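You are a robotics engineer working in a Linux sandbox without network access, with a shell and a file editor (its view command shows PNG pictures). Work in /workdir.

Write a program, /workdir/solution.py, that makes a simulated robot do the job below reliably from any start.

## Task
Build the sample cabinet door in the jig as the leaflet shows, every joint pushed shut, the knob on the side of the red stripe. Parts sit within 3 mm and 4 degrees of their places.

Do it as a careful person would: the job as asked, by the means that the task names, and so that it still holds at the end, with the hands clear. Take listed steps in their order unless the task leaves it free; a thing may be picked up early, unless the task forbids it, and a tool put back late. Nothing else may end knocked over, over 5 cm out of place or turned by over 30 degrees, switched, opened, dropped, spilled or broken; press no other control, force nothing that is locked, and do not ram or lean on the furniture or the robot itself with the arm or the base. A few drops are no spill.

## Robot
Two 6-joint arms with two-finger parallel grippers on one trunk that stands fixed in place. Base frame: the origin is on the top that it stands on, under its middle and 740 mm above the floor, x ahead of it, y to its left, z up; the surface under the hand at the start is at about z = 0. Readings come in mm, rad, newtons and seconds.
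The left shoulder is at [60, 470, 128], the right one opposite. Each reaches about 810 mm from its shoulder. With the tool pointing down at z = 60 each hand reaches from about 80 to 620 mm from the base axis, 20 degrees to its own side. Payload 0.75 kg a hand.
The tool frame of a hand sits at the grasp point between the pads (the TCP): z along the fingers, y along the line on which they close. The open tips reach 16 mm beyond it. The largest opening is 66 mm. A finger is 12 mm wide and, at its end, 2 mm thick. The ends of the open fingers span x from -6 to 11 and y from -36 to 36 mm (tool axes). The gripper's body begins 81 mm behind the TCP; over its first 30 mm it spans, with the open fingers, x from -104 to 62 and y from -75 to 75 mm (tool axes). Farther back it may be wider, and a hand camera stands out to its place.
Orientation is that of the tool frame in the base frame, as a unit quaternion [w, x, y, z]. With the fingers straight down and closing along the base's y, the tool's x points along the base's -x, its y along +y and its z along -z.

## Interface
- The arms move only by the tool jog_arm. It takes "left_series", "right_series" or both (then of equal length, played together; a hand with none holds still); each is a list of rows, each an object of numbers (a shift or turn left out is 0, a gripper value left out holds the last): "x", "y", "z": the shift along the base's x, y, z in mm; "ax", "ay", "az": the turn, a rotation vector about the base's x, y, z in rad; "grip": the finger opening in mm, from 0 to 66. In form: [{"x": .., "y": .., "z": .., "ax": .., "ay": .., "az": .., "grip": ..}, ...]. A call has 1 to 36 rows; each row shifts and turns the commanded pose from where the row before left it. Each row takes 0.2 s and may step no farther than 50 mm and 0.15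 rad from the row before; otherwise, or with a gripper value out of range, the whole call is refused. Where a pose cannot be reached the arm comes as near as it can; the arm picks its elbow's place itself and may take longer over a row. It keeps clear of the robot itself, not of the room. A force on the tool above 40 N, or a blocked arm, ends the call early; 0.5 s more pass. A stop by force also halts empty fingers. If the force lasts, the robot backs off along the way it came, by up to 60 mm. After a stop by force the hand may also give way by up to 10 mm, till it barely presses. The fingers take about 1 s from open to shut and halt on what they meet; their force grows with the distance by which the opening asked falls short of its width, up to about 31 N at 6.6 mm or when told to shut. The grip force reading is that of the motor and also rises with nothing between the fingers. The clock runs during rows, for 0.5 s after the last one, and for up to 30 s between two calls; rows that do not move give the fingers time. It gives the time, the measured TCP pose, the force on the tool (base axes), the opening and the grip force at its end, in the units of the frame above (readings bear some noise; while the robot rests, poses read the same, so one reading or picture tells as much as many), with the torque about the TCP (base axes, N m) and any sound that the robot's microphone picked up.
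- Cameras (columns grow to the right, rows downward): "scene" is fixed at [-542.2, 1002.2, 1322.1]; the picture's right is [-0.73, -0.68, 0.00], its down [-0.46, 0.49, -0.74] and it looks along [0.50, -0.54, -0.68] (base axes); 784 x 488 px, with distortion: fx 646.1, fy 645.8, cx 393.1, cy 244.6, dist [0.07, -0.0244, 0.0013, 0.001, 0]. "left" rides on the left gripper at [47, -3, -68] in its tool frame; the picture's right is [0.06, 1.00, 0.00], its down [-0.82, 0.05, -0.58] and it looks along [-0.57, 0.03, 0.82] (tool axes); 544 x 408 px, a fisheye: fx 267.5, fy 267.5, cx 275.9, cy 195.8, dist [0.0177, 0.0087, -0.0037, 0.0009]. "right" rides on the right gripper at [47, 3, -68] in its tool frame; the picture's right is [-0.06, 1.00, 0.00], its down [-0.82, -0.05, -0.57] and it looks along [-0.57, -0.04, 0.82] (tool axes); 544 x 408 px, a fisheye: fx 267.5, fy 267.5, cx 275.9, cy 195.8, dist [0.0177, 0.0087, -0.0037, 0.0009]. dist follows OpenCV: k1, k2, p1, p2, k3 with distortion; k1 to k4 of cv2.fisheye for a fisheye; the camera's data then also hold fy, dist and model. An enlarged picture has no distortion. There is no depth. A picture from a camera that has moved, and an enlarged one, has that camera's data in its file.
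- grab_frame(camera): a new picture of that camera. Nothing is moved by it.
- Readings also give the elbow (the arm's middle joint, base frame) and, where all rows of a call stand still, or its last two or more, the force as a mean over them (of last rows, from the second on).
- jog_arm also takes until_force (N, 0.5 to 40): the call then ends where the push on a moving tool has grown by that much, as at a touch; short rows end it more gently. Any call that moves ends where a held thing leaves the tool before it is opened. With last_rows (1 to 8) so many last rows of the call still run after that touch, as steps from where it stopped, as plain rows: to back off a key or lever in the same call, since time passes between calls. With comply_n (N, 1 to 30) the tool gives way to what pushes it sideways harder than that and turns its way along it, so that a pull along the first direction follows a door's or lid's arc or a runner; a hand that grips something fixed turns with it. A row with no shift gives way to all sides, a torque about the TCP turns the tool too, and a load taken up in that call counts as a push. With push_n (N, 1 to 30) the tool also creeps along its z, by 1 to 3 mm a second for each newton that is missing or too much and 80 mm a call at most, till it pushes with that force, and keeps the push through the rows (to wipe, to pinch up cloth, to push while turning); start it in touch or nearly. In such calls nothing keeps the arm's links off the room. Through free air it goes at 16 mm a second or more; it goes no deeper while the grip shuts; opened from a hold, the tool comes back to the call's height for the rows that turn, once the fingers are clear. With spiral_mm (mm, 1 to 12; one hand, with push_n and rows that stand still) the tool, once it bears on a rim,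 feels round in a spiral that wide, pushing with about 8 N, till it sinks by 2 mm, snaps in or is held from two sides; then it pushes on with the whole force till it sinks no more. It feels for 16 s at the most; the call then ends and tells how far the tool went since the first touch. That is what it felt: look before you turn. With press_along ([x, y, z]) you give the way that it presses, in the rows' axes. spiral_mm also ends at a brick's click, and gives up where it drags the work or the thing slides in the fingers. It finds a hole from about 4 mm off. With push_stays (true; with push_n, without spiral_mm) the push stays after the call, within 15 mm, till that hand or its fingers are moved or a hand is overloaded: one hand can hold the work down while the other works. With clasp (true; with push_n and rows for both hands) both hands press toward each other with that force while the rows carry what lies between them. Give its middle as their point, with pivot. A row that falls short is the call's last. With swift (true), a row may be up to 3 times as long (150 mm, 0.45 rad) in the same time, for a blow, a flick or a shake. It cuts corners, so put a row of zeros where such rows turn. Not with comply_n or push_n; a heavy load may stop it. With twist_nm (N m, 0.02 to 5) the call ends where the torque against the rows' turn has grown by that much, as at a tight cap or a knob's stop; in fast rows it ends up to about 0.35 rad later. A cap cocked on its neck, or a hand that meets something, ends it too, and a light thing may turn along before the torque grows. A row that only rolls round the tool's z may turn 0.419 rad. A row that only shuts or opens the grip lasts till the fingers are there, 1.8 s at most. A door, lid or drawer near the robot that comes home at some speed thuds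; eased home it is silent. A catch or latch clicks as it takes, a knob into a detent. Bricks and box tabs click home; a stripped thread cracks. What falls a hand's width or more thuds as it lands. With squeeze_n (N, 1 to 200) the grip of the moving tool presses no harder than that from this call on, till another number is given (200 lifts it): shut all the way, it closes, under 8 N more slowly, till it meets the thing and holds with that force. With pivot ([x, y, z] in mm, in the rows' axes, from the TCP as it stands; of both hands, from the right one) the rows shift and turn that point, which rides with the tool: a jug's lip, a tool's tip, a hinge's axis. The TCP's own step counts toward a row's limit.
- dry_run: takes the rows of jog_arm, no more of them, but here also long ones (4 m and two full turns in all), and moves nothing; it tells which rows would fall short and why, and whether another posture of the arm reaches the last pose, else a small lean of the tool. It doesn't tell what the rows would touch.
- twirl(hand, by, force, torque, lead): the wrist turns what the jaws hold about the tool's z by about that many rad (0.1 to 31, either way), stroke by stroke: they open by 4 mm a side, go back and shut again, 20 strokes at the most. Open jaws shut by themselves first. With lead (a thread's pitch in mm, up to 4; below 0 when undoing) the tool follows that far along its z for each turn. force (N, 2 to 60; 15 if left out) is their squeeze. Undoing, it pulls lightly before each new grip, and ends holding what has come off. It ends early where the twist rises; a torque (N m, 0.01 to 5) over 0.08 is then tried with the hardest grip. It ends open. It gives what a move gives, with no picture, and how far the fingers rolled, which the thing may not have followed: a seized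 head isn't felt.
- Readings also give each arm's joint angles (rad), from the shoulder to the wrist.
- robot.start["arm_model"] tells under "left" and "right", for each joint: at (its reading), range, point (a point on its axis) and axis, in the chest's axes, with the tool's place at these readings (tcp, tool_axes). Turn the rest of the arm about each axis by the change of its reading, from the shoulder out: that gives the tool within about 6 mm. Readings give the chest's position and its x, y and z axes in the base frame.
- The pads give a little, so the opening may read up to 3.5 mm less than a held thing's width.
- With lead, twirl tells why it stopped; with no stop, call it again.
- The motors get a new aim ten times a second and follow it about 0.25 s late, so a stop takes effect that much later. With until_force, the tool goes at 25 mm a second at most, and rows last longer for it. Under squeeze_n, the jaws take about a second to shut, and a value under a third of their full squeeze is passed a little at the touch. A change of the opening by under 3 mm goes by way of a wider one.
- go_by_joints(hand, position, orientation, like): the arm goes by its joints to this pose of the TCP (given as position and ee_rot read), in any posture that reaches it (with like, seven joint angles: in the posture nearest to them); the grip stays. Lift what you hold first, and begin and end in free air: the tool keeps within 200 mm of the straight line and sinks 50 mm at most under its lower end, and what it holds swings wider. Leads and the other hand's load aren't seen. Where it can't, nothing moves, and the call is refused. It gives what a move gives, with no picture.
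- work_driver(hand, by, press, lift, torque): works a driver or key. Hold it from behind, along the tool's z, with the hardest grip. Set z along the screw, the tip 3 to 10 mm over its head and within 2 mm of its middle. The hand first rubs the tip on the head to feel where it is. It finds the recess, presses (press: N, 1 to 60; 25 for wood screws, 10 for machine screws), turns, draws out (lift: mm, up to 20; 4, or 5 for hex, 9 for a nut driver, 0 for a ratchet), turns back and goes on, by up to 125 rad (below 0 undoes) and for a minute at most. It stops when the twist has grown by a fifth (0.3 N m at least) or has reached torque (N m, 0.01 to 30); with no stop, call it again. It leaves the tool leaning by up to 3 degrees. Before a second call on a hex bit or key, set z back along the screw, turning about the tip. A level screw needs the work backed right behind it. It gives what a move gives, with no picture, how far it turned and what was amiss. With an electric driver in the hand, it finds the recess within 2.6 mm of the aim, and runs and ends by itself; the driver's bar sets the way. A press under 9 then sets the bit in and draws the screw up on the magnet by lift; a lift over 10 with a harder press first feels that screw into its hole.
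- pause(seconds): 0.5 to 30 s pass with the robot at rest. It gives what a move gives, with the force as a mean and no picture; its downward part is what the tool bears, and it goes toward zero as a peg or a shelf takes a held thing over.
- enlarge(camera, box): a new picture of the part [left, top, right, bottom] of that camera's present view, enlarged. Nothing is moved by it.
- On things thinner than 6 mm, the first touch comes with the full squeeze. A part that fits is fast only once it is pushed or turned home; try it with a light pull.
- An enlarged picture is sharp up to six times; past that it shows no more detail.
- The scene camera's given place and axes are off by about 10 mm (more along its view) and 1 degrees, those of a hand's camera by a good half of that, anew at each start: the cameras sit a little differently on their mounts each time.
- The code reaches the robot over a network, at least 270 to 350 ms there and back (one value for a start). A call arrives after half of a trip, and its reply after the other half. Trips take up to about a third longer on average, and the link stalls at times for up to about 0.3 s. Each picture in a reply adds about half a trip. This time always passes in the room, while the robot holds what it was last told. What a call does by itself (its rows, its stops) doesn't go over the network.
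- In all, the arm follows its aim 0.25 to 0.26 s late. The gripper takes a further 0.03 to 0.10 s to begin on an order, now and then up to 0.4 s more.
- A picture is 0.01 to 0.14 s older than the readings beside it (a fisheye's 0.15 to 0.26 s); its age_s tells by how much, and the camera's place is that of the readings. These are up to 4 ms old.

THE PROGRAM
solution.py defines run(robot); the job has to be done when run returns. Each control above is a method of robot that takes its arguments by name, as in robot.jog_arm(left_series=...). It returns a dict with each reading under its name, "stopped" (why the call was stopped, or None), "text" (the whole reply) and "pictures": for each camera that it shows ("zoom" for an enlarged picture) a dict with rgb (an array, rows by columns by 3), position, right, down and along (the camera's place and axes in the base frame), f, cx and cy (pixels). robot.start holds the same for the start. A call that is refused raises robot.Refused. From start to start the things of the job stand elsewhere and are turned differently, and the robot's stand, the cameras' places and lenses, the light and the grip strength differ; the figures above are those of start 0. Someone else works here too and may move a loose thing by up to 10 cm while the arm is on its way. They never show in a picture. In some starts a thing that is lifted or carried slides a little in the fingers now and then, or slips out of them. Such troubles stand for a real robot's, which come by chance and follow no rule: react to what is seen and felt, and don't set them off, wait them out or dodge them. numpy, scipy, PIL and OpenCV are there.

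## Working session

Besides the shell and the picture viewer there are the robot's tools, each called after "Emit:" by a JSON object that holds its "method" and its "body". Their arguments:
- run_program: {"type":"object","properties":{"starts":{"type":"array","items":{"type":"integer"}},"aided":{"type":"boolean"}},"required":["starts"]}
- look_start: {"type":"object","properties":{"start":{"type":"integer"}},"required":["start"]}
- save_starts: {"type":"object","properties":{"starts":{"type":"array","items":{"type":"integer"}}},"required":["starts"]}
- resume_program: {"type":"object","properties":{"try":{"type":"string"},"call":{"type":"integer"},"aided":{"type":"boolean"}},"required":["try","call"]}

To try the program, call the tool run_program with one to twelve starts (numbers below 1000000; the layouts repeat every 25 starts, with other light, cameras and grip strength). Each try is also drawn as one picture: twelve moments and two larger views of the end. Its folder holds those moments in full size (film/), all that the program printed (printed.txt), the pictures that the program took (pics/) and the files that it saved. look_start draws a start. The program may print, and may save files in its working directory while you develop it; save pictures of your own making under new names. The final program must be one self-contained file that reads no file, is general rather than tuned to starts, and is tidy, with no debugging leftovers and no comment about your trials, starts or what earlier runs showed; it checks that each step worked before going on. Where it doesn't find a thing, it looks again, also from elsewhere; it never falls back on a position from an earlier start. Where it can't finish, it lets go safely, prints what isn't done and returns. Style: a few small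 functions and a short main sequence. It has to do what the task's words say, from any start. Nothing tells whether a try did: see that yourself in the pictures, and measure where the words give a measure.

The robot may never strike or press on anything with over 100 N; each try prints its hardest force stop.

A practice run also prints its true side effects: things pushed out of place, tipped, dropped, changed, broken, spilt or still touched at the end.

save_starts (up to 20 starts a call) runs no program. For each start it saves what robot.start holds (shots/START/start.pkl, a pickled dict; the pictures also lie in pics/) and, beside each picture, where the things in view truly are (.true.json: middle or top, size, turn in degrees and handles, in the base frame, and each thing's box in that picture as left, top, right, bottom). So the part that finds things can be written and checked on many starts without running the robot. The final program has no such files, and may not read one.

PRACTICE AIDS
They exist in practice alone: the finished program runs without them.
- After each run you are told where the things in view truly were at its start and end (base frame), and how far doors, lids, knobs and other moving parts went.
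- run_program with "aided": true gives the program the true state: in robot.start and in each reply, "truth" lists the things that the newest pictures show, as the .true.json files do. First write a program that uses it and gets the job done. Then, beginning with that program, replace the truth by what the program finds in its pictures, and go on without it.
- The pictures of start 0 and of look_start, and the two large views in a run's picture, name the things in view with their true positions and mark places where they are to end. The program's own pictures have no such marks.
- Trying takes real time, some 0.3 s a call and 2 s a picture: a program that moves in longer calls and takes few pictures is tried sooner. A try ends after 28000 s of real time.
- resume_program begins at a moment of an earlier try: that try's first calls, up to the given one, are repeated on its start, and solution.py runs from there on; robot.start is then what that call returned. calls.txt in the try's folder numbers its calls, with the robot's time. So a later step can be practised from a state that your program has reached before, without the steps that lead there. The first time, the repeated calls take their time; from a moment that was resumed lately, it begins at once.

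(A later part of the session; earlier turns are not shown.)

```bash
cd /workdir; cat src/i_survey.py src/j_plan.py
```

```text
# ---------------------------------------------------------------- getting to know the table

# Where each camera looks first: x, y, azimuth and elevation in degrees, distance, roll of the wrist.
SURVEY = {
    "left": [(310, 40, 100, 60, 420, 1.5), (310, 60, 160, 60, 380, -1.3), (310, 60, 50, 60, 380, 0),
             (450, 200, 150, 70, 400, 2.5), (450, 480, 170, 70, 400, 0), (220, 560, 0, 80, 380, -2.5),
             (100, 230, 30, 75, 380, -1), (130, 50, 60, 70, 400, 0.5)],
    "right": [(310, 20, -100, 60, 420, -1.5), (310, 0, -150, 60, 380, 1.3), (310, 0, -60, 60, 380, 0),
              (430, -150, -150, 70, 400, -2.5), (330, -330, 180, 70, 400, 0), (330, -300, 90, 72, 420, -1),
              (280, -370, -60, 72, 400, 1), (150, -150, -45, 70, 400, 2.5)]}
WIDE, FINGER_BOX = (95, 0, 455, 360), (130, 40, 420, 330)
FLIPS = [np.eye(4), turn(Z, PI), turn(X, PI), turn(Y, PI)]
STOCK = {STILE: ("stile", 2), RAIL: ("rail", 3), PANEL: ("panel", 2)}
REAL = 0.47     # least agreement of a body that is really there
GROOVED = {STILE: (PLAIN_STILE, Z), RAIL: (END_RAIL, X)}    # each kind with one groove, and the axis of its side
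NARROW_FACES = FLIPS[0], FLIPS[3]                           # the flips that bring each narrow face to that side


def find_eye(cell, arm):
    """Measure how the camera sits behind the fingers."""
    views, pairs = [], []
    for opening in (20, OPEN):
        arm.grip(opening)
        views.append(cell.picture(arm, FINGER_BOX))
        views[-1].pose, views[-1].depth = arm.eye, views[-1].past_fingers
        pairs += [(views[-1], Body("finger", f.shape, inv(arm.tool()) @ f.pose)) for f in arm.fingers()]
    if agreement(fit(pairs, [Slack(views, arm.eye, [7, 7, 15], 0.008)], attempts=24)) > REAL:
        arm.eye = views[0].pose


def survey(cell):
    """Wide pictures of the whole table from both hands."""
    views = []
    for arm in cell.arms:
        cell.home(arm)
    for arm in cell.arms:
        for x, y, azimuth, elevation, distance, roll in SURVEY[arm.side]:
            way = bearing(*np.radians([azimuth, elevation]))
            cell.face([arm], np.array([[x, y, 20.0]]), way, distance, roll=roll)
            if arm.eye is arm.mount:
                find_eye(cell, arm)
            views.append(cell.picture(arm, WIDE))
        cell.home(arm)
    return views


def search(cell, name, shape, views, near=(310, 100), radius=800, guesses=()):
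    """Find one more body in the views, adding looks from elsewhere till it shows clearly."""
    for attempt in range(6):
        body, share = find(shape, views, cell.bodies, near, radius * (1 + attempt))
        for pose in guesses:
            if all(norm((pose - known.pose)[:3, 3]) > 15 for known in cell.bodies):
                again = Body(name, shape, pose)
                again_share = refit(again, views, cell.bodies, 3, 0.03)
                if again_share > share:
                    body, share = again, again_share
        note("   search", name, round(share, 2), body.pose[:3, 3].round())
        if share > REAL:
            body.name = name
            cell.bodies.append(body)
            return body
        spot = body.pose[:3, 3] if attempt % 2 == 0 else [*near + RANDOM.normal(0, radius / 4, 2), 20]
        for azimuth in RANDOM.uniform(0, PI) + np.array([0, 2.2]):
            views.append(cell.picture(cell.face(cell.free(), np.array([spot]), bearing(azimuth, 1.2), 340), WIDE))
    raise Failed("a %s is not to be seen" % name)


def find_parts(cell, views, kinds):
    """Find anew the parts of these kinds that are not in the door."""
    old = [part for part in cell.loose if KINDS[part.shape] in kinds]
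    cell.bodies, cell.loose = ([body for body in bodies if body not in old] for bodies in (cell.bodies, cell.loose))
    for kind in kinds:
        name, count = STOCK[kind]
        guesses = [part.pose for part in old if KINDS[part.shape] is kind] + cell.slots * (kind is PANEL)
        for _ in range(count - sum(KINDS[part.shape] is kind for part in cell.door[1:])):
            cell.loose.append(search(cell, name, kind, views, guesses=guesses))


def side_look(cell, body, points, side, rise):
    """A close picture of some points of a body, from a side given in its axes."""
    way = body.pose[:3, :3] @ side
    view = cell.look(carry(body.pose, points), unit(way + rise * UP), 220)
    share = agreement(fit([(view, body)], [Slack([view], body.pose, 2, 0.008)], cell.bodies))
    note("   side", body.name, round(share, 2))
    return view


def face_stripe(cell, jig, views):
    """Turn the jig's frame so that the red stripe is on its -y side."""
    for side in (1, -1, 1, -1):
        if abs(redness(jig, 1, views, cell.bodies) - redness(jig, -1, views, cell.bodies)) > 0.25:
            break
        views = views + [side_look(cell, jig, box(90, [26 * side], [26]), [0, side, 0], RANDOM.uniform(0.8, 1.6))]
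    jig.pose = jig.pose @ FLIPS[int(redness(jig, 1, views, cell.bodies) > redness(jig, -1, views, cell.bodies))]


def groove_sign(cell, part, flip):
    """Between -1 and 1: how much better one narrow face of a part fits a close picture with a groove than without."""
    kind, pose, scores = KINDS[part.shape], part.pose @ flip, []
    shape, axis = GROOVED[kind]
    if pose[Z, axis] < -0.7:
        return 0.0
    side = np.eye(3)[axis]
    view = cell.look(carry(pose, 20 * side + box(60, 9.5, 60) * (1 - side)), pose[:3, axis] + 0.8 * UP, 220)
    for body in (Body(part.name, shape, pose), Body(part.name, kind, pose)):
        moved = copy.copy(view)
        scores.append(evidence(fit([(moved, body)], [Slack([moved], pose, 3, 0.01)], cell.others(part), 4)))
    note("   groove", part.name, np.round(scores))
    return np.clip((scores[0] - scores[1]) / 12, -1, 1)


def stile_signs(cell, stile):
    """For each way in which a stile's frame may be flipped: the signs of a knob, and of a groove on top."""
    views = [side_look(cell, stile, box((105 * end, 150 * end), 30, 20), [end, 0, 0], 6) for end in (1, -1)]
    knobs = [Body("knob", KNOB, stile.pose @ flip) for flip in FLIPS]
    knobs = [0.35 if knob.pose[Z, Y] > 0.7 else refit(knob, views, cell.bodies, 1, 0) for knob in knobs]
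    return knobs, np.repeat([groove_sign(cell, stile, flip) for flip in NARROW_FACES], 2)


def settle(cell, rail, views):
    """A rail that touches nothing else can only lie flat on the table."""
    others = cell.others(rail)
    if gap_to_solids(carry_balls(rail.pose, rail.shape.balls), np.vstack([body.planes for body in others])) > 3:
        lay_flat(rail)
        refit(rail, views, others, [3, 3, 1], [0, 0, 0.02])


def face_groove(rail, signs):
    """Turn a rail's frame so that its clearer groove is in front, and keep the signs of its front and back."""
    rail.pose = rail.pose @ NARROW_FACES[np.argmax(signs)]
    rail.back, rail.front = sorted(signs)


def name_rails(cell):
    """The middle rail is the one whose back, too, shows a groove."""
    rails = [part for part in cell.loose if KINDS[part.shape] is RAIL]
    for rail in rails:
        middle = rail is max(rails, key=lambda r: r.back) and all(part.shape is not MIDDLE_RAIL for part in cell.door)
        rail.name, rail.shape = ("middle rail", MIDDLE_RAIL) if middle else ("end rail", END_RAIL)


def name_parts(cell, views):
    """Tell which stile and which rail is which, and turn their frames as their grooves and the knob lie."""
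    stiles, rails = ([part for part in cell.loose if part.shape is kind] for kind in (STILE, RAIL))
    signs = [stile_signs(cell, stile) for stile in stiles]
    note("stiles", np.round(signs, 2).tolist())
    for k, (stile, (knobs, grooves)) in enumerate(zip(stiles, signs)):
        if k == np.argmax([max(knobs) for knobs, _ in signs]):
            stile.name, stile.shape, flip = "knob stile", KNOB_STILE, np.argmax(knobs - grooves / 8)
        else:
            stile.name, stile.shape, flip = "plain stile", PLAIN_STILE, np.argmax(grooves)
        stile.pose = stile.pose @ FLIPS[flip]
    for rail in rails:
        settle(cell, rail, views)
        face_groove(rail, [groove_sign(cell, rail, flip) for flip in NARROW_FACES])
    name_rails(cell)


def explore(cell):
    """Calibrate the arms and find everything on the table."""
    cell.bodies, cell.loose = [], []
    views = survey(cell)
    cell.bodies.append(find_leaflet(calibrate(cell.arms, views), views))
    jig = search(cell, "jig", JIG, views)
    cell.door = [jig]
    find_parts(cell, views, [STILE, RAIL])
    x, y = jig.pose[:2, 3]
    search(cell, "rail holder", RAIL_HOLDER, views, (x, y + 290), 160)
    holder = search(cell, "panel holder", FULL_HOLDER, views, (x, y - 290), 220)
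    polish(cell.arms, views, cell.bodies[1:])
    holder.shape, cell.slots = PANEL_HOLDER, [holder.pose @ shift(0, y, 71.5) for y in SLOTS]
    panels = [Body("panel", PANEL, pose) for pose in cell.slots]
    cell.bodies, cell.loose = cell.bodies + panels, cell.loose + panels
    cell.unseen.pose = shift(y=y - 470)
    face_stripe(cell, jig, views)
    name_parts(cell, views)
    cell.explored = True


# ---------------------------------------------------------------- choosing grips

# A place for a part: its pose there, and the heights above that at which others first meet it, and guide it.
Joint = namedtuple("Joint", "pose entry guide")
SPARE = 10                  # how much wider than a part the fingers open round it
NEAR, FAR = 10, 55          # distances of the fingertips from a part at which the hand looks at it
HOVER, LIFT, HIGH = 20, 70, 170
TIGHT, NEVER = 10.0, 1000.0     # costs of a grip for which there is hardly room, and none
ACROSS = {X: turn(Z, PI / 2), Y: np.eye(4), Z: turn(X, PI / 2)}
# For each kind of part: its axis along which the fingers close, the width, and the spots to grip.
GRIPS = {
    STILE: [(Y, 19, box([-50, -25, 0, 25, 50], [0], [-10.5, 10.5])), (Z, 40, box([-40, 0, 40], [0], [0]))],
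    RAIL: [(Y, 19, box([0], [0], [-46, -15, 15, 46])), (X, 40, box([0], [0], [-50, -25, 0, 25, 50])),
           (X, 24, box([0], [0], 70))],
    PANEL: [(Y, 6, box([-30, 0, 30], [0], [-48, 0, 48]))]}


@functools.cache
def catalogue(shape):
    """The tool's poses in a part, and the widths, of all grips that leave the part room in the hand."""
    poses, widths = [], []
    for axis, width, spots in GRIPS[KINDS[shape]]:
        spot, angle, roll = grid(range(len(spots)), np.arange(0, 2 * PI, PI / 12), (0, PI))
        G = shift(*spots[spot].T) @ ACROSS[axis] @ turn(Y, angle) @ turn(Z, roll) @ shift(*-CONTACT)
        G = G[gap_to_solids(carry_balls(G, hand_balls(width + SPARE)), shape.planes) > 3.5]
        poses, widths = poses + list(G), widths + [width] * len(G)
    return np.array(poses), np.array(widths)


def backed(shape, grasps, gap):
    """Grips drawn back along the fingers till their tips are this far from the part."""
    depths = np.arange(0, 120, 2.0)
    inside = distance(shape.planes, carry(grasps, [4.6, 0, 16] - depths[:, None] * UP)) < 3.5
    return grasps @ shift(z=-gap - (inside * depths).max(-1))


def lever(grasps):
    """Where grips touch a part, seen from its middle."""
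    return carry(grasps, CONTACT[None])[..., 0, :]


@functools.cache
def meeting_poses(count):
    """Poses in the air between the arms in which a part might change hands."""
    poses = shift(*RANDOM.uniform([200, -110, 280], [400, 110, 430], (count, 3)).T)
    poses[:, :3, :3] = Rotation.from_quat(RANDOM.normal(size=(count, 4))).as_matrix()
    return poses


def exchange_costs(side, held, offered):
    """Cost of passing a part from each grip `held` on this side to each grip `offered` to the other hand."""
    reach, hands = [], []
    for hand, (grasps, widths) in zip(sorted(SIDES, key=lambda s: s != side), (held, offered)):
        reach.append(np.float32([joint_margin(inverse(hand, meeting_poses(700) @ G)) > 0.25 for G in grasps]))
        hands.append(np.float32([carry_balls(G, hand_balls(w + SPARE)) for G, w in zip(grasps, widths)]))
    gaps = np.array([gap_to_balls(hands[1], balls) for balls in hands[0]])
    chances = reach[0] @ reach[1].T
    costs = 2 + np.maximum(0, 20 - gaps) / 8 + 3 / (chances + 1) + norm(lever(offered[0]), axis=1) / 100
    return np.where((gaps > 7) & (chances > 1), costs, NEVER)


@functools.cache
def exchange_table(shape):
    return exchange_costs("left", catalogue(shape), catalogue(shape))


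def visit_costs(cell, arm, part, pose, lift, grasps, widths):
    """Cost of having the hand at each grip of a part at this pose, coming or going with or without it."""
    T = pose @ grasps
    q = arm.solve(np.array([T, T @ shift(z=-25), pose @ backed(part.shape, grasps, FAR), shift(z=lift) @ T]))
    margin, costs = joint_margin(q).min(0), np.full(len(T), NEVER)
    for width in set(widths):
        k = np.flatnonzero((margin > -0.05) & (widths == width) & (T[:, Z, Z] < -0.45))
        if len(k):
            openings = (width + SPARE, width + SPARE, OPEN, width)
            gap = np.min([cell.gaps(arm, a[k], opening, [part], True) + slack
                          for a, opening, slack in zip(q, openings, (0, -2, -12, -12))], 0)
            costs[k] = (np.interp(gap, [-2.6, -2.5, 0, 0.5, 2, 8, 30], [NEVER, 4 * TIGHT, TIGHT, 2, 1, 0.3, 0])
                        + np.interp(margin[k], [-0.05, 0, 0.04, 0.15, 0.6], [3 * TIGHT, TIGHT, 1.5, 0.4, 0]))
    return costs + cell.bias(T)


def pick_costs(cell, arm, part, pose):
    """Cost of lifting a part from this pose with each grip."""
    grasps, widths = catalogue(part.shape)
    upright = -(pose @ grasps)[:, Z, Z]
    sideways = norm(np.cross(lever(grasps), pose[Z, :3]), axis=1)
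    return visit_costs(cell, arm, part, pose, LIFT, grasps, widths) + 2 * (1 - upright) + sideways / 50


def place_costs(cell, arm, part, joint, grasps, widths):
    """Cost of putting a part into its joint with each grip."""
    upright = -(joint.pose @ grasps)[:, Z, Z]
    sideways = norm(np.cross(lever(grasps), joint.pose[Z, :3]), axis=1)
    return (visit_costs(cell, arm, part, joint.pose, joint.entry + 2 * HOVER, grasps, widths)
            + 6 * (1 - upright) + sideways / 12)


def costs_to_go(cell, part, joints):
    """For each arm and grip, the least cost of getting the part into one of the joints from there."""
    left, right = cell.arms
    final = {arm: np.min([place_costs(cell, arm, part, joint, *catalogue(part.shape)) for joint in joints], 0)
             for arm in cell.arms}
    table, costs = {left: exchange_table(part.shape), right: exchange_table(part.shape).T}, final
    for _ in range(2):
        costs = {arm: np.minimum(final[arm], (table[arm] + costs[arm.other]).min(1)) for arm in cell.arms}
    return costs


def best_pick(cell, part, joints):
    """The cost, the arm and the grip's number of the easiest way to get a part into one of the joints."""
    togo = costs_to_go(cell, part, joints)
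    costs = np.array([pick_costs(cell, arm, part, part.pose) + togo[arm] for arm in cell.arms])
    side, k = np.unravel_index(costs.argmin(), costs.shape)
    return costs.min(), cell.arms[side], k


def lift_cost(cell, part, pose):
    return min(pick_costs(cell, arm, part, pose).min() for arm in cell.arms)


def liftable(cell, part):
    return lift_cost(cell, part, part.pose) < NEVER


def meeting(cell, giver, grasp):
    """The best pose of the giver's part for the other hand to take it with this grip, or None."""
    taker, poses = giver.other, meeting_poses(6000)
    q = np.array([arm.solve(poses @ G) for arm, grip in ((giver, giver.grasp), (taker, grasp))
                  for G in (grip, backed(giver.load.shape, grip, FAR))])
    ease = np.minimum(joint_margin(q).min(0), 0.4)
    travel = abs(q[0] - giver.q).sum(1) + abs(q[3] - taker.q).sum(1)
    for k in np.argsort(0.02 * travel - ease + cell.bias(poses) / 10 + (ease < 0.1))[:min(60, (ease > 0.1).sum())]:
        gaps = [cell.gaps(giver, q[:2, k]).min(), cell.gaps(taker, q[2:, k], OPEN, [giver.load], True).min(),
                gap_to_balls(giver.links(q[:2, k]), taker.balls(q[2:, k])).min(),
                gap_to_balls(giver.balls(q[:2, k]), taker.links(q[2:, k])).min(),
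                gap_to_balls(taker.links(q[2:, k]), giver.load_balls(q[0, k])).min()]
        if min(gaps) > 25:
            return poses[k]
    return None
```

```bash
cd /workdir; cat src/k_skills.py
```

```text
# ---------------------------------------------------------------- gripping and carrying

def note(*words):
    print(*words)


IN_HAND = np.array([1, 0, 1, 0, 1, 0])     # the ways in which a part can slide and turn between the pads
CLEAR, PINNED = 0.5, 0.42                   # least agreements of a part that is clearly seen


def in_hand(arm, mm, rad):
    """The slack of the held part between the fingers."""
    return Slack([arm.load], arm.tool() @ shift(*CONTACT), 0.7 + mm * IN_HAND[:3], 0.012 + rad * IN_HAND[3:])


def square_up(arm):
    """Take the held part to lie flat and midway between the pads."""
    axis = np.rint(arm.grasp[:3, Y])
    arm.grasp = stepped(arm.grasp, np.r_[-axis * (axis @ arm.grasp[:3, 3]), np.cross(arm.grasp[:3, Y], axis)])
    arm.load.pose = arm.tool() @ inv(arm.grasp)


def locate(cell, part, pairs, slacks, freedoms, least=CLEAR):
    """Fit a part with more and more freedom till its edges clearly agree. Returns all marks, or None."""
    before = part.pose
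    for freedom in freedoms:
        found = fit(pairs, slacks + [freedom], cell.bodies, 2 + int(freedom.sigma.max()))
        own = [marks for marks in found if marks.body is part]
        note("    fit", sys._getframe(1).f_code.co_name, part.name, round(agreement(own), 2), round(pinned(own), 2), rel(before, part))
        if agreement(own) > least and pinned(own) > PINNED:
            for arm in cell.arms:
                if arm.load is part:
                    arm.hold(part)
            return found
        part.pose = before
    return None


def sight(cell, arm, part, mm, rad):
    """Measure a part that the hand is nearing with its camera."""
    scales = (1,) if arm.other.load is part else (1, 3)
    freedoms = [Slack([part], shift(*part.pose[:3, 3]), mm * scale, rad * scale) for scale in scales]
    if not locate(cell, part, [(cell.snap(arm, part.corners, 25), part)], [], freedoms):
        raise Failed("the %s is not where it was" % part.name)


def find_in_hand(cell, arm):
    """Measure with the other hand's camera how the part lies in the fingers."""
    part, toward, views = arm.load, unit(shoulder(arm.other.side) + 500 * UP - arm.tool()[:3, 3]), []
    way = arm.tool()[:3, Y] * np.sign(arm.tool()[:3, Y] @ toward)
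    square_up(arm)
    for _ in range(4):
        views.append(cell.look(part.corners, way + 0.5 * toward, 280, 40, views))
        freedoms = [in_hand(arm, mm, mm / 80) for mm in (3, 15, 45)]
        if locate(cell, part, [(views[-1], part)], [Slack(views[-1:], part.pose, 2.5, 0.008)], freedoms, CLEAR + 0.05):
            return square_up(arm)
    raise Failed("the %s is not to be seen in the hand" % part.name)


def close_on(cell, arm, part, grasp, width):
    """Approach a part, steering by the hand's camera, and grip it."""
    cell.go(arm, arm.solve(part.pose @ backed(part.shape, grasp, FAR)))
    sight(cell, arm, part, 3, 0.025)
    arm.reach(part.pose @ backed(part.shape, grasp, NEAR))
    sight(cell, arm, part, 1.5, 0.015)
    arm.width = width
    arm.grip(width + SPARE)
    arm.reach(part.pose @ backed(part.shape, grasp, NEAR))
    if arm.glide(part.pose @ grasp @ shift(z=-1), (part.pose @ grasp)[:3, Z]) > 4:
        raise Failed("the fingers were held back at the %s" % part.name)
    arm.ease()
    miss = step_between(np.eye(4), inv(part.pose @ grasp) @ arm.tool())
    arm.hold(part)
    arm.grip(0)
    note("  grip", arm.side, width, arm.opening, miss.round(2), lever(grasp).round(), grasp[:3, Z].round(2))
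    if not width - 4 < arm.opening < width + 1.5:
        arm.load = None
        raise Failed("the fingers did not meet the %s" % part.name)
    square_up(arm)


def let_go(arm, spare=SPARE):
    """Open the hand and draw it back."""
    part, arm.load = arm.load, None
    arm.grip(arm.width + spare)
    arm.slide(arm.tool() @ inv(arm.grasp) @ backed(part.shape, arm.grasp, FAR), 10)
    arm.grip(OPEN)


def draw_off(cell, arm, way, length):
    """Move the hand away in a straight line, for as much of this length as is free."""
    lengths = np.arange(0, length + 1, 10)
    poses = shift(*np.outer(way, lengths)) @ arm.tool()
    q = arm.solve(poses)
    gaps = cell.gaps(arm, q, ignored=[arm.load])
    free = (joint_margin(q) > np.where(lengths > LIFT, 0.05, -0.08)) & (gaps > min(gaps[0] - 4, 10))
    arm.slide(poses[np.cumprod(free[1:]).sum()], 10)


def pick(cell, part, joints):
    """Lift a part with the hand and grip that lead most easily to one of the joints."""
    cost, arm, k = best_pick(cell, part, joints)
    if cost >= NEVER:
        raise Failed("there is no room to grip the %s" % part.name)
    cell.home(arm.other)
    close_on(cell, arm, part, *[a[k] for a in catalogue(part.shape)])
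    draw_off(cell, arm, UP, HIGH)
    before = Body(part.name, part.shape, part.pose)
    seen = locate(cell, part, [(cell.snap(arm, part.corners, 25), part)], [], [in_hand(arm, 1, 0.01)])
    if not seen or strayed(before, part) > 5:
        find_in_hand(cell, arm)
    square_up(arm)
    return arm


def strayed(before, after):
    return norm(after.corners - before.corners, axis=1).max()


def hand_over(cell, giver, costs):
    """Pass the part to the other hand, with the grip that costs least."""
    part, taker = giver.load, giver.other
    grasps, widths = catalogue(part.shape)
    cell.home(taker)
    for k in np.argsort(costs)[:min(20, (costs < NEVER).sum())]:
        pose = meeting(cell, giver, grasps[k])
        if pose is not None:
            cell.go(giver, giver.solve(pose @ giver.grasp))
            find_in_hand(cell, giver)
            if gap_to_balls(carry_balls(giver.grasp, hand_balls(giver.width + SPARE)),
                            carry_balls(grasps[k], hand_balls(widths[k] + SPARE))) < 4:
                return giver
            close_on(cell, taker, part, grasps[k], widths[k])
            let_go(giver)
            cell.home(giver)
            return taker
    raise Failed("the %s cannot change hands" % part.name)


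def bring(cell, arm, joints):
    """Bring the held part over one of the joints, in a hand that can put it in. Returns that arm and joint."""
    part = arm.load
    togo = costs_to_go(cell, part, joints)
    for passes in range(6):
        held = arm.grasp[None], np.array([arm.width])
        costs = [place_costs(cell, arm, part, joint, *held)[0] for joint in joints]
        passing = exchange_costs(arm.side, held, catalogue(part.shape))[0] + togo[arm.other]
        note("  costs", round(min(costs), 1), round(passing.min(), 1))
        if min(costs) < min(NEVER, passing.min() + 0.5 + passes ** 3):
            joint = joints[np.argmin(costs)]
            cell.home(arm.other)
            cell.go(arm, arm.solve(shift(z=joint.entry + 2 * HOVER) @ joint.pose @ arm.grasp))
            return arm, joint
        arm = hand_over(cell, arm, passing)
    raise Failed("no grip suits the %s" % part.name)


def inspect(cell, arm):
    """Turn each narrow face of the held rail to the other hand's camera, and name the rails anew."""
    rail, poses, signs = arm.load, meeting_poses(6000), []
    for flip in NARROW_FACES:
        q = arm.solve(poses @ arm.grasp)
        facing = (poses @ flip)[:, :3, X] @ [0, -SIDES[arm.side], 1] * (joint_margin(q) > EASY)
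        q = q[np.argsort(-facing)[:40]]
        cell.home(arm.other)
        cell.go(arm, q[np.argmin(abs(q - arm.q).sum(1) + NEVER * (cell.gaps(arm, q) < 35))])
        signs.append(groove_sign(cell, rail, flip))
    face_groove(rail, signs)
    arm.hold(rail)
    name_rails(cell)


# ---------------------------------------------------------------- closing joints

def door_views(cell, observer, points):
    """Pictures of these points and of the whole door from two sides, as a list for each side."""
    whole, groups = np.vstack([body.corners for body in cell.door] + [points]), []
    ways = bearing(SIDES[observer.side] * np.array([1.05, 2.6]), 0.5)
    for way in sorted(ways, key=lambda way: -way @ (observer.tool()[:3, 3] - points.mean(0))):
        cell.face([observer], points, way, 280)
        groups.append([cell.snap(observer, points), cell.snap(observer, whole)])
    return groups


def measure(cell, observer, part):
    """Measure a part at its joint against the door. Returns how far it was from where it was thought to be."""
    holder, points = observer.other, np.vstack([part.corners, part.corners - 45 * UP])
    points = points[points[:, Z] < points[:, Z].min() + 180]
    groups, pivot = door_views(cell, observer, points), shift(*points.mean(0))
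    slacks, views = [Slack(group, pivot, 1.5, 0.005) for group in groups], sum(groups, [])
    if holder.load is part:
        views.append(cell.snap(holder, points))
        slacks.append(Slack([views[-1], part], pivot, 2, 0.008))
        freedoms, least = [in_hand(holder, mm, mm / 80) for mm in (2, 6, 15)], CLEAR
    else:
        freedoms, least = [Slack([part], part.pose, [1.5, 1, 2.5], 0.015)], 0.33
    before = Body(part.name, part.shape, part.pose)
    found = locate(cell, part, list(itertools.product(views, cell.door + [part])), slacks, freedoms, least)
    if not found:
        raise Failed("the %s is not where it should be" % part.name)
    note("  door", np.round([agreement([m for m in found if m.body is b]) for b in cell.door], 2))
    for body in cell.door:
        if body.shape is not PANEL and evidence([marks for marks in found if marks.body is body]) < -2:
            raise Failed("the %s has left its place" % body.name)
    return strayed(before, part)


def line_up(cell, arm, joint):
    """Hold the part over its joint, till measuring it changes little."""
    for clearance in (2 * HOVER, HOVER, HOVER, HOVER):
        arm.reach(shift(z=joint.entry + clearance) @ joint.pose @ arm.grasp)
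        if measure(cell, arm.other, arm.load) < 2.5 and clearance == HOVER:
            break


def tip_in(arm, joint):
    """Lay a stile into the jig: one end first, along to the end block, then the other end."""
    def tilted(x, z, tilt):
        return joint.pose @ shift(x + 150, 0, z - 20) @ turn(Y, tilt) @ shift(-150, 0, 20) @ arm.grasp

    arm.reach(tilted(-5, 28, 0.04))
    arm.glide(tilted(-5, 7, 0.04), -UP, blind=12)
    poses = [tilted(-5, 7, 0.04), tilted(4, 7, 0.04), tilted(4, 1, 0), tilted(0, -6, 0)]
    path = arm.solve(np.vstack([poses[:1]] + [between(a, b, 6) for a, b in zip(poses, poses[1:])]))
    arm.drive(arm.leading(path[0], path[1:]))


def lower(arm, joint, offset):
    """Lower the part into its joint, set off a little in the joint's axes. Returns the height left."""
    part, pose = arm.load, joint.pose @ shift(*offset)
    if part.shape is PLAIN_STILE:
        tip_in(arm, joint)
    else:
        foot = part.shape.corners[:, Z].min() * joint.pose[Z, :3]
        arm.glide(shift(z=-6) @ pose @ arm.grasp, -UP, carry(inv(arm.grasp), foot), joint.guide + 9)
    note("  lowered", rel(joint.pose, part), force(arm))
    return (part.pose - joint.pose)[Z, 3]


def insert(cell, arm, joint):
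    """Put the held part into its joint and push it home."""
    for offset in ((0, 0), (0, 0), (1.5, 0), (-1.5, 0), (0, 1.2), (0, -1.2)):
        line_up(cell, arm, joint)
        if lower(arm, joint, offset) < 5:
            arm.press(6 if arm.load.shape is PANEL else 15)
            arm.ease()
            note("  pressed", rel(joint.pose, arm.load), force(arm))
            let_go(arm, 2 * SPARE)
            return
        arm.ease()
        arm.slide(shift(z=joint.entry + 2 * HOVER - (arm.load.pose - joint.pose)[Z, 3]) @ arm.tool(), 4)
    raise Failed("the %s does not go into its joint" % arm.load.name)


def seated(cell, observer, part, joint):
    """Whether this hand's camera shows the part to sit in its joint."""
    cell.home(observer.other)
    part.pose = joint.pose
    try:
        return measure(cell, observer, part) < 5
    except Failed:
        return False


def fit_part(cell, arm, joints):
    """Bring the held part to one of the joints, close the joint and check it."""
    part = arm.load
    arm, joint = bring(cell, arm, joints)
    checkpoint(part.name, cell, arm, joint)
    insert(cell, arm, joint)
    part.pose = joint.pose
    if not any(seated(cell, observer, part, joint) for observer in (arm, arm.other)):
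        raise Failed("the %s does not sit in its place" % part.name)
    part.pose = joint.pose
    cell.loose.remove(part)
    cell.door.append(part)
    cell.whim = np.zeros((3, 3))
```

```bash
cd /workdir; cat src/l_main.py; cat dev/harn.py dev/p8.py dev/ed.py mk.sh
```

```text
# ---------------------------------------------------------------- the leaflet's steps

# In the leaflet's order: a part, its pose in the jig, the flips that leave it the same, and its joint's heights.
Place = namedtuple("Place", "name shape pose flips heights")
PLACES = [
    Place("plain stile", PLAIN_STILE, shift(z=32), FLIPS[:2], (20, 20)),
    *[Place("end rail", END_RAIL, end @ shift(-130, 0, 112), FLIPS[::2], (16, 16)) for end in FLIPS[:2]],
    Place("middle rail", MIDDLE_RAIL, shift(z=112), FLIPS, (16, 16)),
    *[Place("panel", PANEL, shift(x, 0, 112), FLIPS, (142.5, 126.5)) for x in (-65, 65)],
    Place("knob stile", KNOB_STILE, shift(z=192), FLIPS[:1], (16, 16))]
PATIENCE = 15       # mishaps


def open_places(cell):
    return [place for place in PLACES
            if all(norm((cell.door[0].pose @ place.pose - part.pose)[:3, 3]) > 10 for part in cell.door)]


def ghosts(cell, places):
    """Stand-ins for the parts that will fill these places."""
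    return [Body(place.name, place.shape, cell.door[0].pose @ place.pose) for place in places]


def next_joints(cell):
    """The joints for the leaflet's next step."""
    places = open_places(cell)
    return [Joint(cell.door[0].pose @ place.pose @ flip, *place.heights)
            for place in places if place.shape is places[0].shape for flip in place.flips]


def when_needed(cell, part):
    """The cell as it will be when this part's turn has come at the latest, without the other loose parts."""
    places = open_places(cell)
    turn_number = max(k for k, place in enumerate(places) if place.shape is part.shape)
    return cell.supposing([b for b in cell.bodies if b not in cell.loose] + ghosts(cell, places[:turn_number]))


def in_the_way(cell, part):
    """Whether a loose part lies where the door will stand, or will be shut in by it."""
    door = np.vstack([body.planes for body in ghosts(cell, open_places(cell))])
    now, later = (lift_cost(state, part, part.pose) for state in (cell, when_needed(cell, part)))
    return gap_to_solids(carry_balls(part.pose, part.shape.balls), door) < 5 or later > now + TIGHT


def resting_poses(part, down, jig):
    """Poses all over the table, roughly the nearest first, with this direction of the part's as far down as may be."""
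    rests = np.array([rest.pose @ flip for rest in RESTS[KINDS[part.shape]] for flip in FLIPS])
    rests = rests[abs(carry(rests, part.shape.corners)[..., Z].min(1)) < 0.1]
    x, y, yaw = grid(np.arange(-240, 360, 30), np.arange(-450, 580, 30), np.arange(0, 2 * PI, PI / 6))
    poses = shift(jig[X] + x, jig[Y] + y) @ turn(Z, yaw) @ rests[np.argmin(rests[:, Z, :3] @ down + rests[:, Z, 3] / 80)]
    poses = poses[(abs(carry(poses, part.shape.corners) - jig - [50, 0, 0]) < [340, 580, 999]).all((1, 2))]
    return poses[np.argsort(norm((poses - part.pose)[:, :3, 3], axis=1) + RANDOM.uniform(0, 80, len(poses)))]


def free_spots(cell, part):
    """The nearest places on the table where a part can lie clear of everything, and be gripped again."""
    arm, later = cell.holder(), when_needed(cell, part)
    poses = resting_poses(part, arm.grasp[:3, Z] if arm else -part.pose[Z, :3], cell.door[0].pose[:3, 3])
    others = np.vstack([body.planes for body in cell.others(part) + [cell.unseen] + ghosts(cell, PLACES)])
    gaps = np.concatenate([np.minimum(gap_to_solids(balls, others), gap_to_balls(balls, STAND_BALLS) - 35)
                           for balls in np.array_split(carry_balls(poses, part.shape.balls), 30)])
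    for room, effort in ((35, TIGHT / 2), (20, TIGHT / 2), (10, TIGHT)):
        spots = (Joint(pose, 20, 0) for pose in poses[gaps > room] if lift_cost(later, part, pose) < effort)
        spots = list(itertools.islice(spots, 10))
        if spots:
            return spots
    raise Failed("there is no room to put the %s down" % part.name)


def put_aside(cell, part):
    """Lay a part down at a free spot."""
    note("put aside", part.name)
    spots = free_spots(cell, part)
    arm, spot = bring(cell, cell.holder() or pick(cell, part, spots), spots)
    arm.glide(shift(z=-5) @ spot.pose @ arm.grasp, -UP, blind=10)
    arm.ease()
    let_go(arm)
    part.pose = spot.pose


def movers(cell):
    """The loose parts that could be picked up again from the bare table."""
    return [part for part in cell.loose if part.shape is not PANEL]


def blocker(cell, parts):
    """A loose part that can be lifted, and that keeps one of these parts from being lifted."""
    for other, part in itertools.product(movers(cell), parts):
        without = cell.supposing([body for body in cell.bodies if body is not other])
        if other is not part and liftable(without, part) and liftable(cell, other):
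            return other
    raise Failed("there is no room to grip the %s" % parts[0].name)


def fetch(cell, parts):
    """Pick up one of these parts, or first move one that is in the way."""
    awkward = [part for part in movers(cell) if in_the_way(cell, part)]
    wanted = [part for part in awkward if part not in parts] or awkward or parts
    movable = [part for part in wanted if liftable(cell, part)] or [blocker(cell, wanted)]
    if movable[0] not in parts:
        return put_aside(cell, movable[0])
    joints = next_joints(cell)
    arm = pick(cell, min(movable, key=lambda part: best_pick(cell, part, joints)[0]), joints)
    if arm.load.shape is END_RAIL and min(arm.load.front, -arm.load.back) < 0.5:
        inspect(cell, arm)


def advance(cell):
    """Do the next thing: fetch the leaflet's next part, or put it in."""
    parts, arm = [part for part in cell.loose if part.shape is open_places(cell)[0].shape], cell.holder()
    if not arm:
        fetch(cell, parts)
    elif arm.load in parts:
        fit_part(cell, arm, next_joints(cell))
    else:
        put_aside(cell, arm.load)


# ---------------------------------------------------------------- after a mishap

def withdraw(cell):
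    """Get both hands clear of things; a part that is held stays in one hand."""
    for arm in cell.arms:
        arm.ease()
        if arm.load and arm.other.load:
            let_go(arm)
        elif not arm.load and (arm.opening < OPEN - 5 or cell.gaps(arm, arm.q[None])[0] < 20):
            arm.grip(max(arm.opening, arm.width) + SPARE)
            draw_off(cell, arm, -arm.tool()[:3, Z], LIFT)
            arm.grip(OPEN)
    arm = cell.holder()
    if arm and cell.supposing(cell.door).gaps(arm, arm.q[None], alone=True)[0] < 10:
        draw_off(cell, arm, UP, HIGH)


def stands(cell, part, views):
    """Whether a part of the door is still seen in its place."""
    seen = Body(part.name, part.shape, part.pose)
    return refit(seen, views, cell.others(part), 2, 0.01, 2) > REAL - 0.04 and strayed(part, seen) < 8


def take_stock(cell):
    """See which parts still stand in the door, and find the others anew. Panels stand as long as their frame does."""
    views, panels = survey(cell), [part for part in cell.door if part.shape is PANEL]
    fallen = [part for part in cell.door[1:] if part not in panels and not stands(cell, part, views)]
    for part in fallen and fallen + panels:
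        cell.door.remove(part)
        cell.loose.append(part)
    find_parts(cell, views, list(STOCK))
    name_parts(cell, views)


def recover(cell, again):
    """Look at the part in the hand or, with none there or when the trouble has come again, at everything."""
    arm = cell.holder()
    if arm and not (again and arm.load in movers(cell)):
        return find_in_hand(cell, arm)
    if arm:
        put_aside(cell, arm.load)
    take_stock(cell)


def build(cell):
    """Work till the door is whole, looking things over after each mishap."""
    troubles = []
    while True:
        try:
            if troubles:
                withdraw(cell)
            if not cell.explored:
                explore(cell)
            elif troubles:
                recover(cell, troubles[-1] in troubles[:-1])
            while open_places(cell):
                checkpoint("advance", cell)
                advance(cell)
            return
        except (Failed, cell.robot.Refused) as trouble:
            print("Trouble: %s." % trouble)
            cell.whim = RANDOM.normal(0, 0.3 * min(troubles.count(str(trouble)), 3), (3, 3))
            troubles.append(str(trouble))
            if len(troubles) == PATIENCE:
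                return


def finish(cell):
    """Put down whatever is held, and take both hands clear."""
    steps = [withdraw, lambda cell: cell.holder() and put_aside(cell, cell.holder().load)]
    for step in steps + [functools.partial(park, arm=arm) for arm in cell.arms]:
        try:
            step(cell)
        except (Failed, cell.robot.Refused) as trouble:
            print("Trouble: %s." % trouble)


def park(cell, arm):
    """Take an arm home. What it still holds is set down below it."""
    cell.home(arm)
    if arm.load:
        arm.glide(shift(z=-arm.load.corners[:, Z].min() - 5) @ arm.tool(), -UP)
        arm.ease()
        let_go(arm)
        cell.home(arm)


def main(robot):
    cell = Cell(robot)
    build(cell)
    finish(cell)
    left_out = [place.name for place in (open_places(cell) if cell.door else PLACES)]
    print("Not fitted: %s." % ", ".join(left_out) if left_out else "The door is built.")


import sys, pickle, time, traceback, builtins, resource
cv2.setNumThreads(1)
np.set_printoptions(precision=2, suppress=True, linewidth=200)
LOG, FITS, VIEWS, OUT = [], [], {}, open('out.txt', 'w', buffering=1)
SHAPES = {v: k for k, v in list(globals().items()) if isinstance(v, Shape)}; SHAPES.update({f: 'FINGERS[%d]' % i for i, f in enumerate(FINGERS)})
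def print(*a, **k): builtins.print('[%d]' % (len(LOG) - 1), *a, file=OUT)
def strip(r): return dict(r, pictures={k: dict(p, rgb=None) for k, p in (r.get('pictures') or {}).items()})
class Rec:
    def __init__(s, robot): s.r = robot; s.start = robot.start; s.Refused = robot.Refused; LOG.append(('start', {}, strip(robot.start)))
    def __getattr__(s, n):
        def f(**k):
            out = getattr(s.r, n)(**k); LOG.append((n, k, strip(out)))
            if any('out of reach' in x or 'leant' in x for x in out): print('EVENT', [x for x in out if 'out of reach' in x or 'leant' in x])
            if out.get('stopped'): print('STOP', out['stopped'])
            return out
        return f
_vi, _fit = View.__init__, fit
def vi(s, *a):
    _vi(s, *a); s.n = len(LOG) - 1; VIEWS[s.n] = dict(f=s.f, middle=s.middle, side=s.arm.side, depth=cv2.imencode('.png', np.uint16(np.maximum(s.depth, 0)))[1])
View.__init__ = vi
def fit(pairs, slacks, bodies=(), attempts=2):
    things = list(dict.fromkeys([t for p in pairs for t in p] + list(bodies))); ix = things.index; before = [t.pose for t in things]
    r = _fit(pairs, slacks, bodies, attempts)
    if len(pairs) < 14 or len(slacks) > 1 or len(LOG) > 90: FITS.append(dict(call=len(LOG) - 1, things=[t.n if isinstance(t, View) else (t.name, SHAPES[t.shape]) for t in things], before=before, after=[t.pose for t in things],
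        pairs=[(ix(v), ix(b)) for v, b in pairs], slacks=[([ix(m) for m in s.members if m in things], s.pivot, s.sigma) for s in slacks], attempts=attempts, share=agreement(r)))
    return r
def guarded(job, robot):
    try: job(Rec(robot))
    except Exception as e: print(traceback.format_exc()); builtins.print(repr(e)[:100])
    finally:
        print('END sim', [r['time_s'] for n, k, r in LOG if 'time_s' in r][-1], 'cpu', round(time.process_time()), 'MB', resource.getrusage(0).ru_maxrss // 1024, 'pics', len(VIEWS))
        pickle.dump(LOG, open('log.pkl', 'wb')); pickle.dump((VIEWS, FITS), open('fits.pkl', 'wb'))
class Pk(pickle.Pickler):
    def persistent_id(s, o):
        if isinstance(o, Shape): return ('shape', SHAPES[o])
        if isinstance(o, Rec): return ('robot', 0)
        if isinstance(o, type) and o.__name__ in globals() and o is globals()[o.__name__] and o.__module__ == __name__: return ('shape', o.__name__)
def checkpoint(tag, *state):
    with open('ck_%d.pkl' % (len(LOG) - 1 + CALL0[0]), 'wb') as f: Pk(f).dump(state)
    print('CK', tag, len(LOG) - 1 + CALL0[0])
CALL0 = [0]
def restore(robot, run, call):
    CALL0[0] = call
    class Up(pickle.Unpickler):
        def persistent_load(s, p): return robot if p[0] == 'robot' else eval(p[1])
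    return Up(open('/workdir/runs/%s/ck_%d.pkl' % (run, call), 'rb')).load()
def rel(joint_pose, part):
    return (step_between(np.eye(4), inv(joint_pose) @ part.pose) * [1, 1, 1, 57.3, 57.3, 57.3]).round(1)
def force(arm):
    r = next(l[2] for l in LOG[::-1] if arm.side + '_force' in l[2]); return np.round(r[arm.side + '_force'])
def run(robot): guarded(main, robot)
import re
def sub(f,a,b,n=1):
    s=open('/workdir/src/'+f).read(); assert s.count(a)>=1,(f,a); assert n is None or s.count(a)==n,(f,a,s.count(a)); open('/workdir/src/'+f,'w').write(s.replace(a,b))
def cut(f,name,new=''):
    s=open('/workdir/src/'+f).read(); m=re.search(r'^def %s\(.*?\n(?=\S)|^def %s\(.*\Z'%(name,name),s,re.S|re.M); assert m,name
    open('/workdir/src/'+f,'w').write(s[:m.start()]+(new.strip('\n')+('\n\n\n' if m.end()<len(s) else '\n') if new else '')+s[m.end():])
#!/bin/bash
cd /workdir; cat "$@" > solution.py
```

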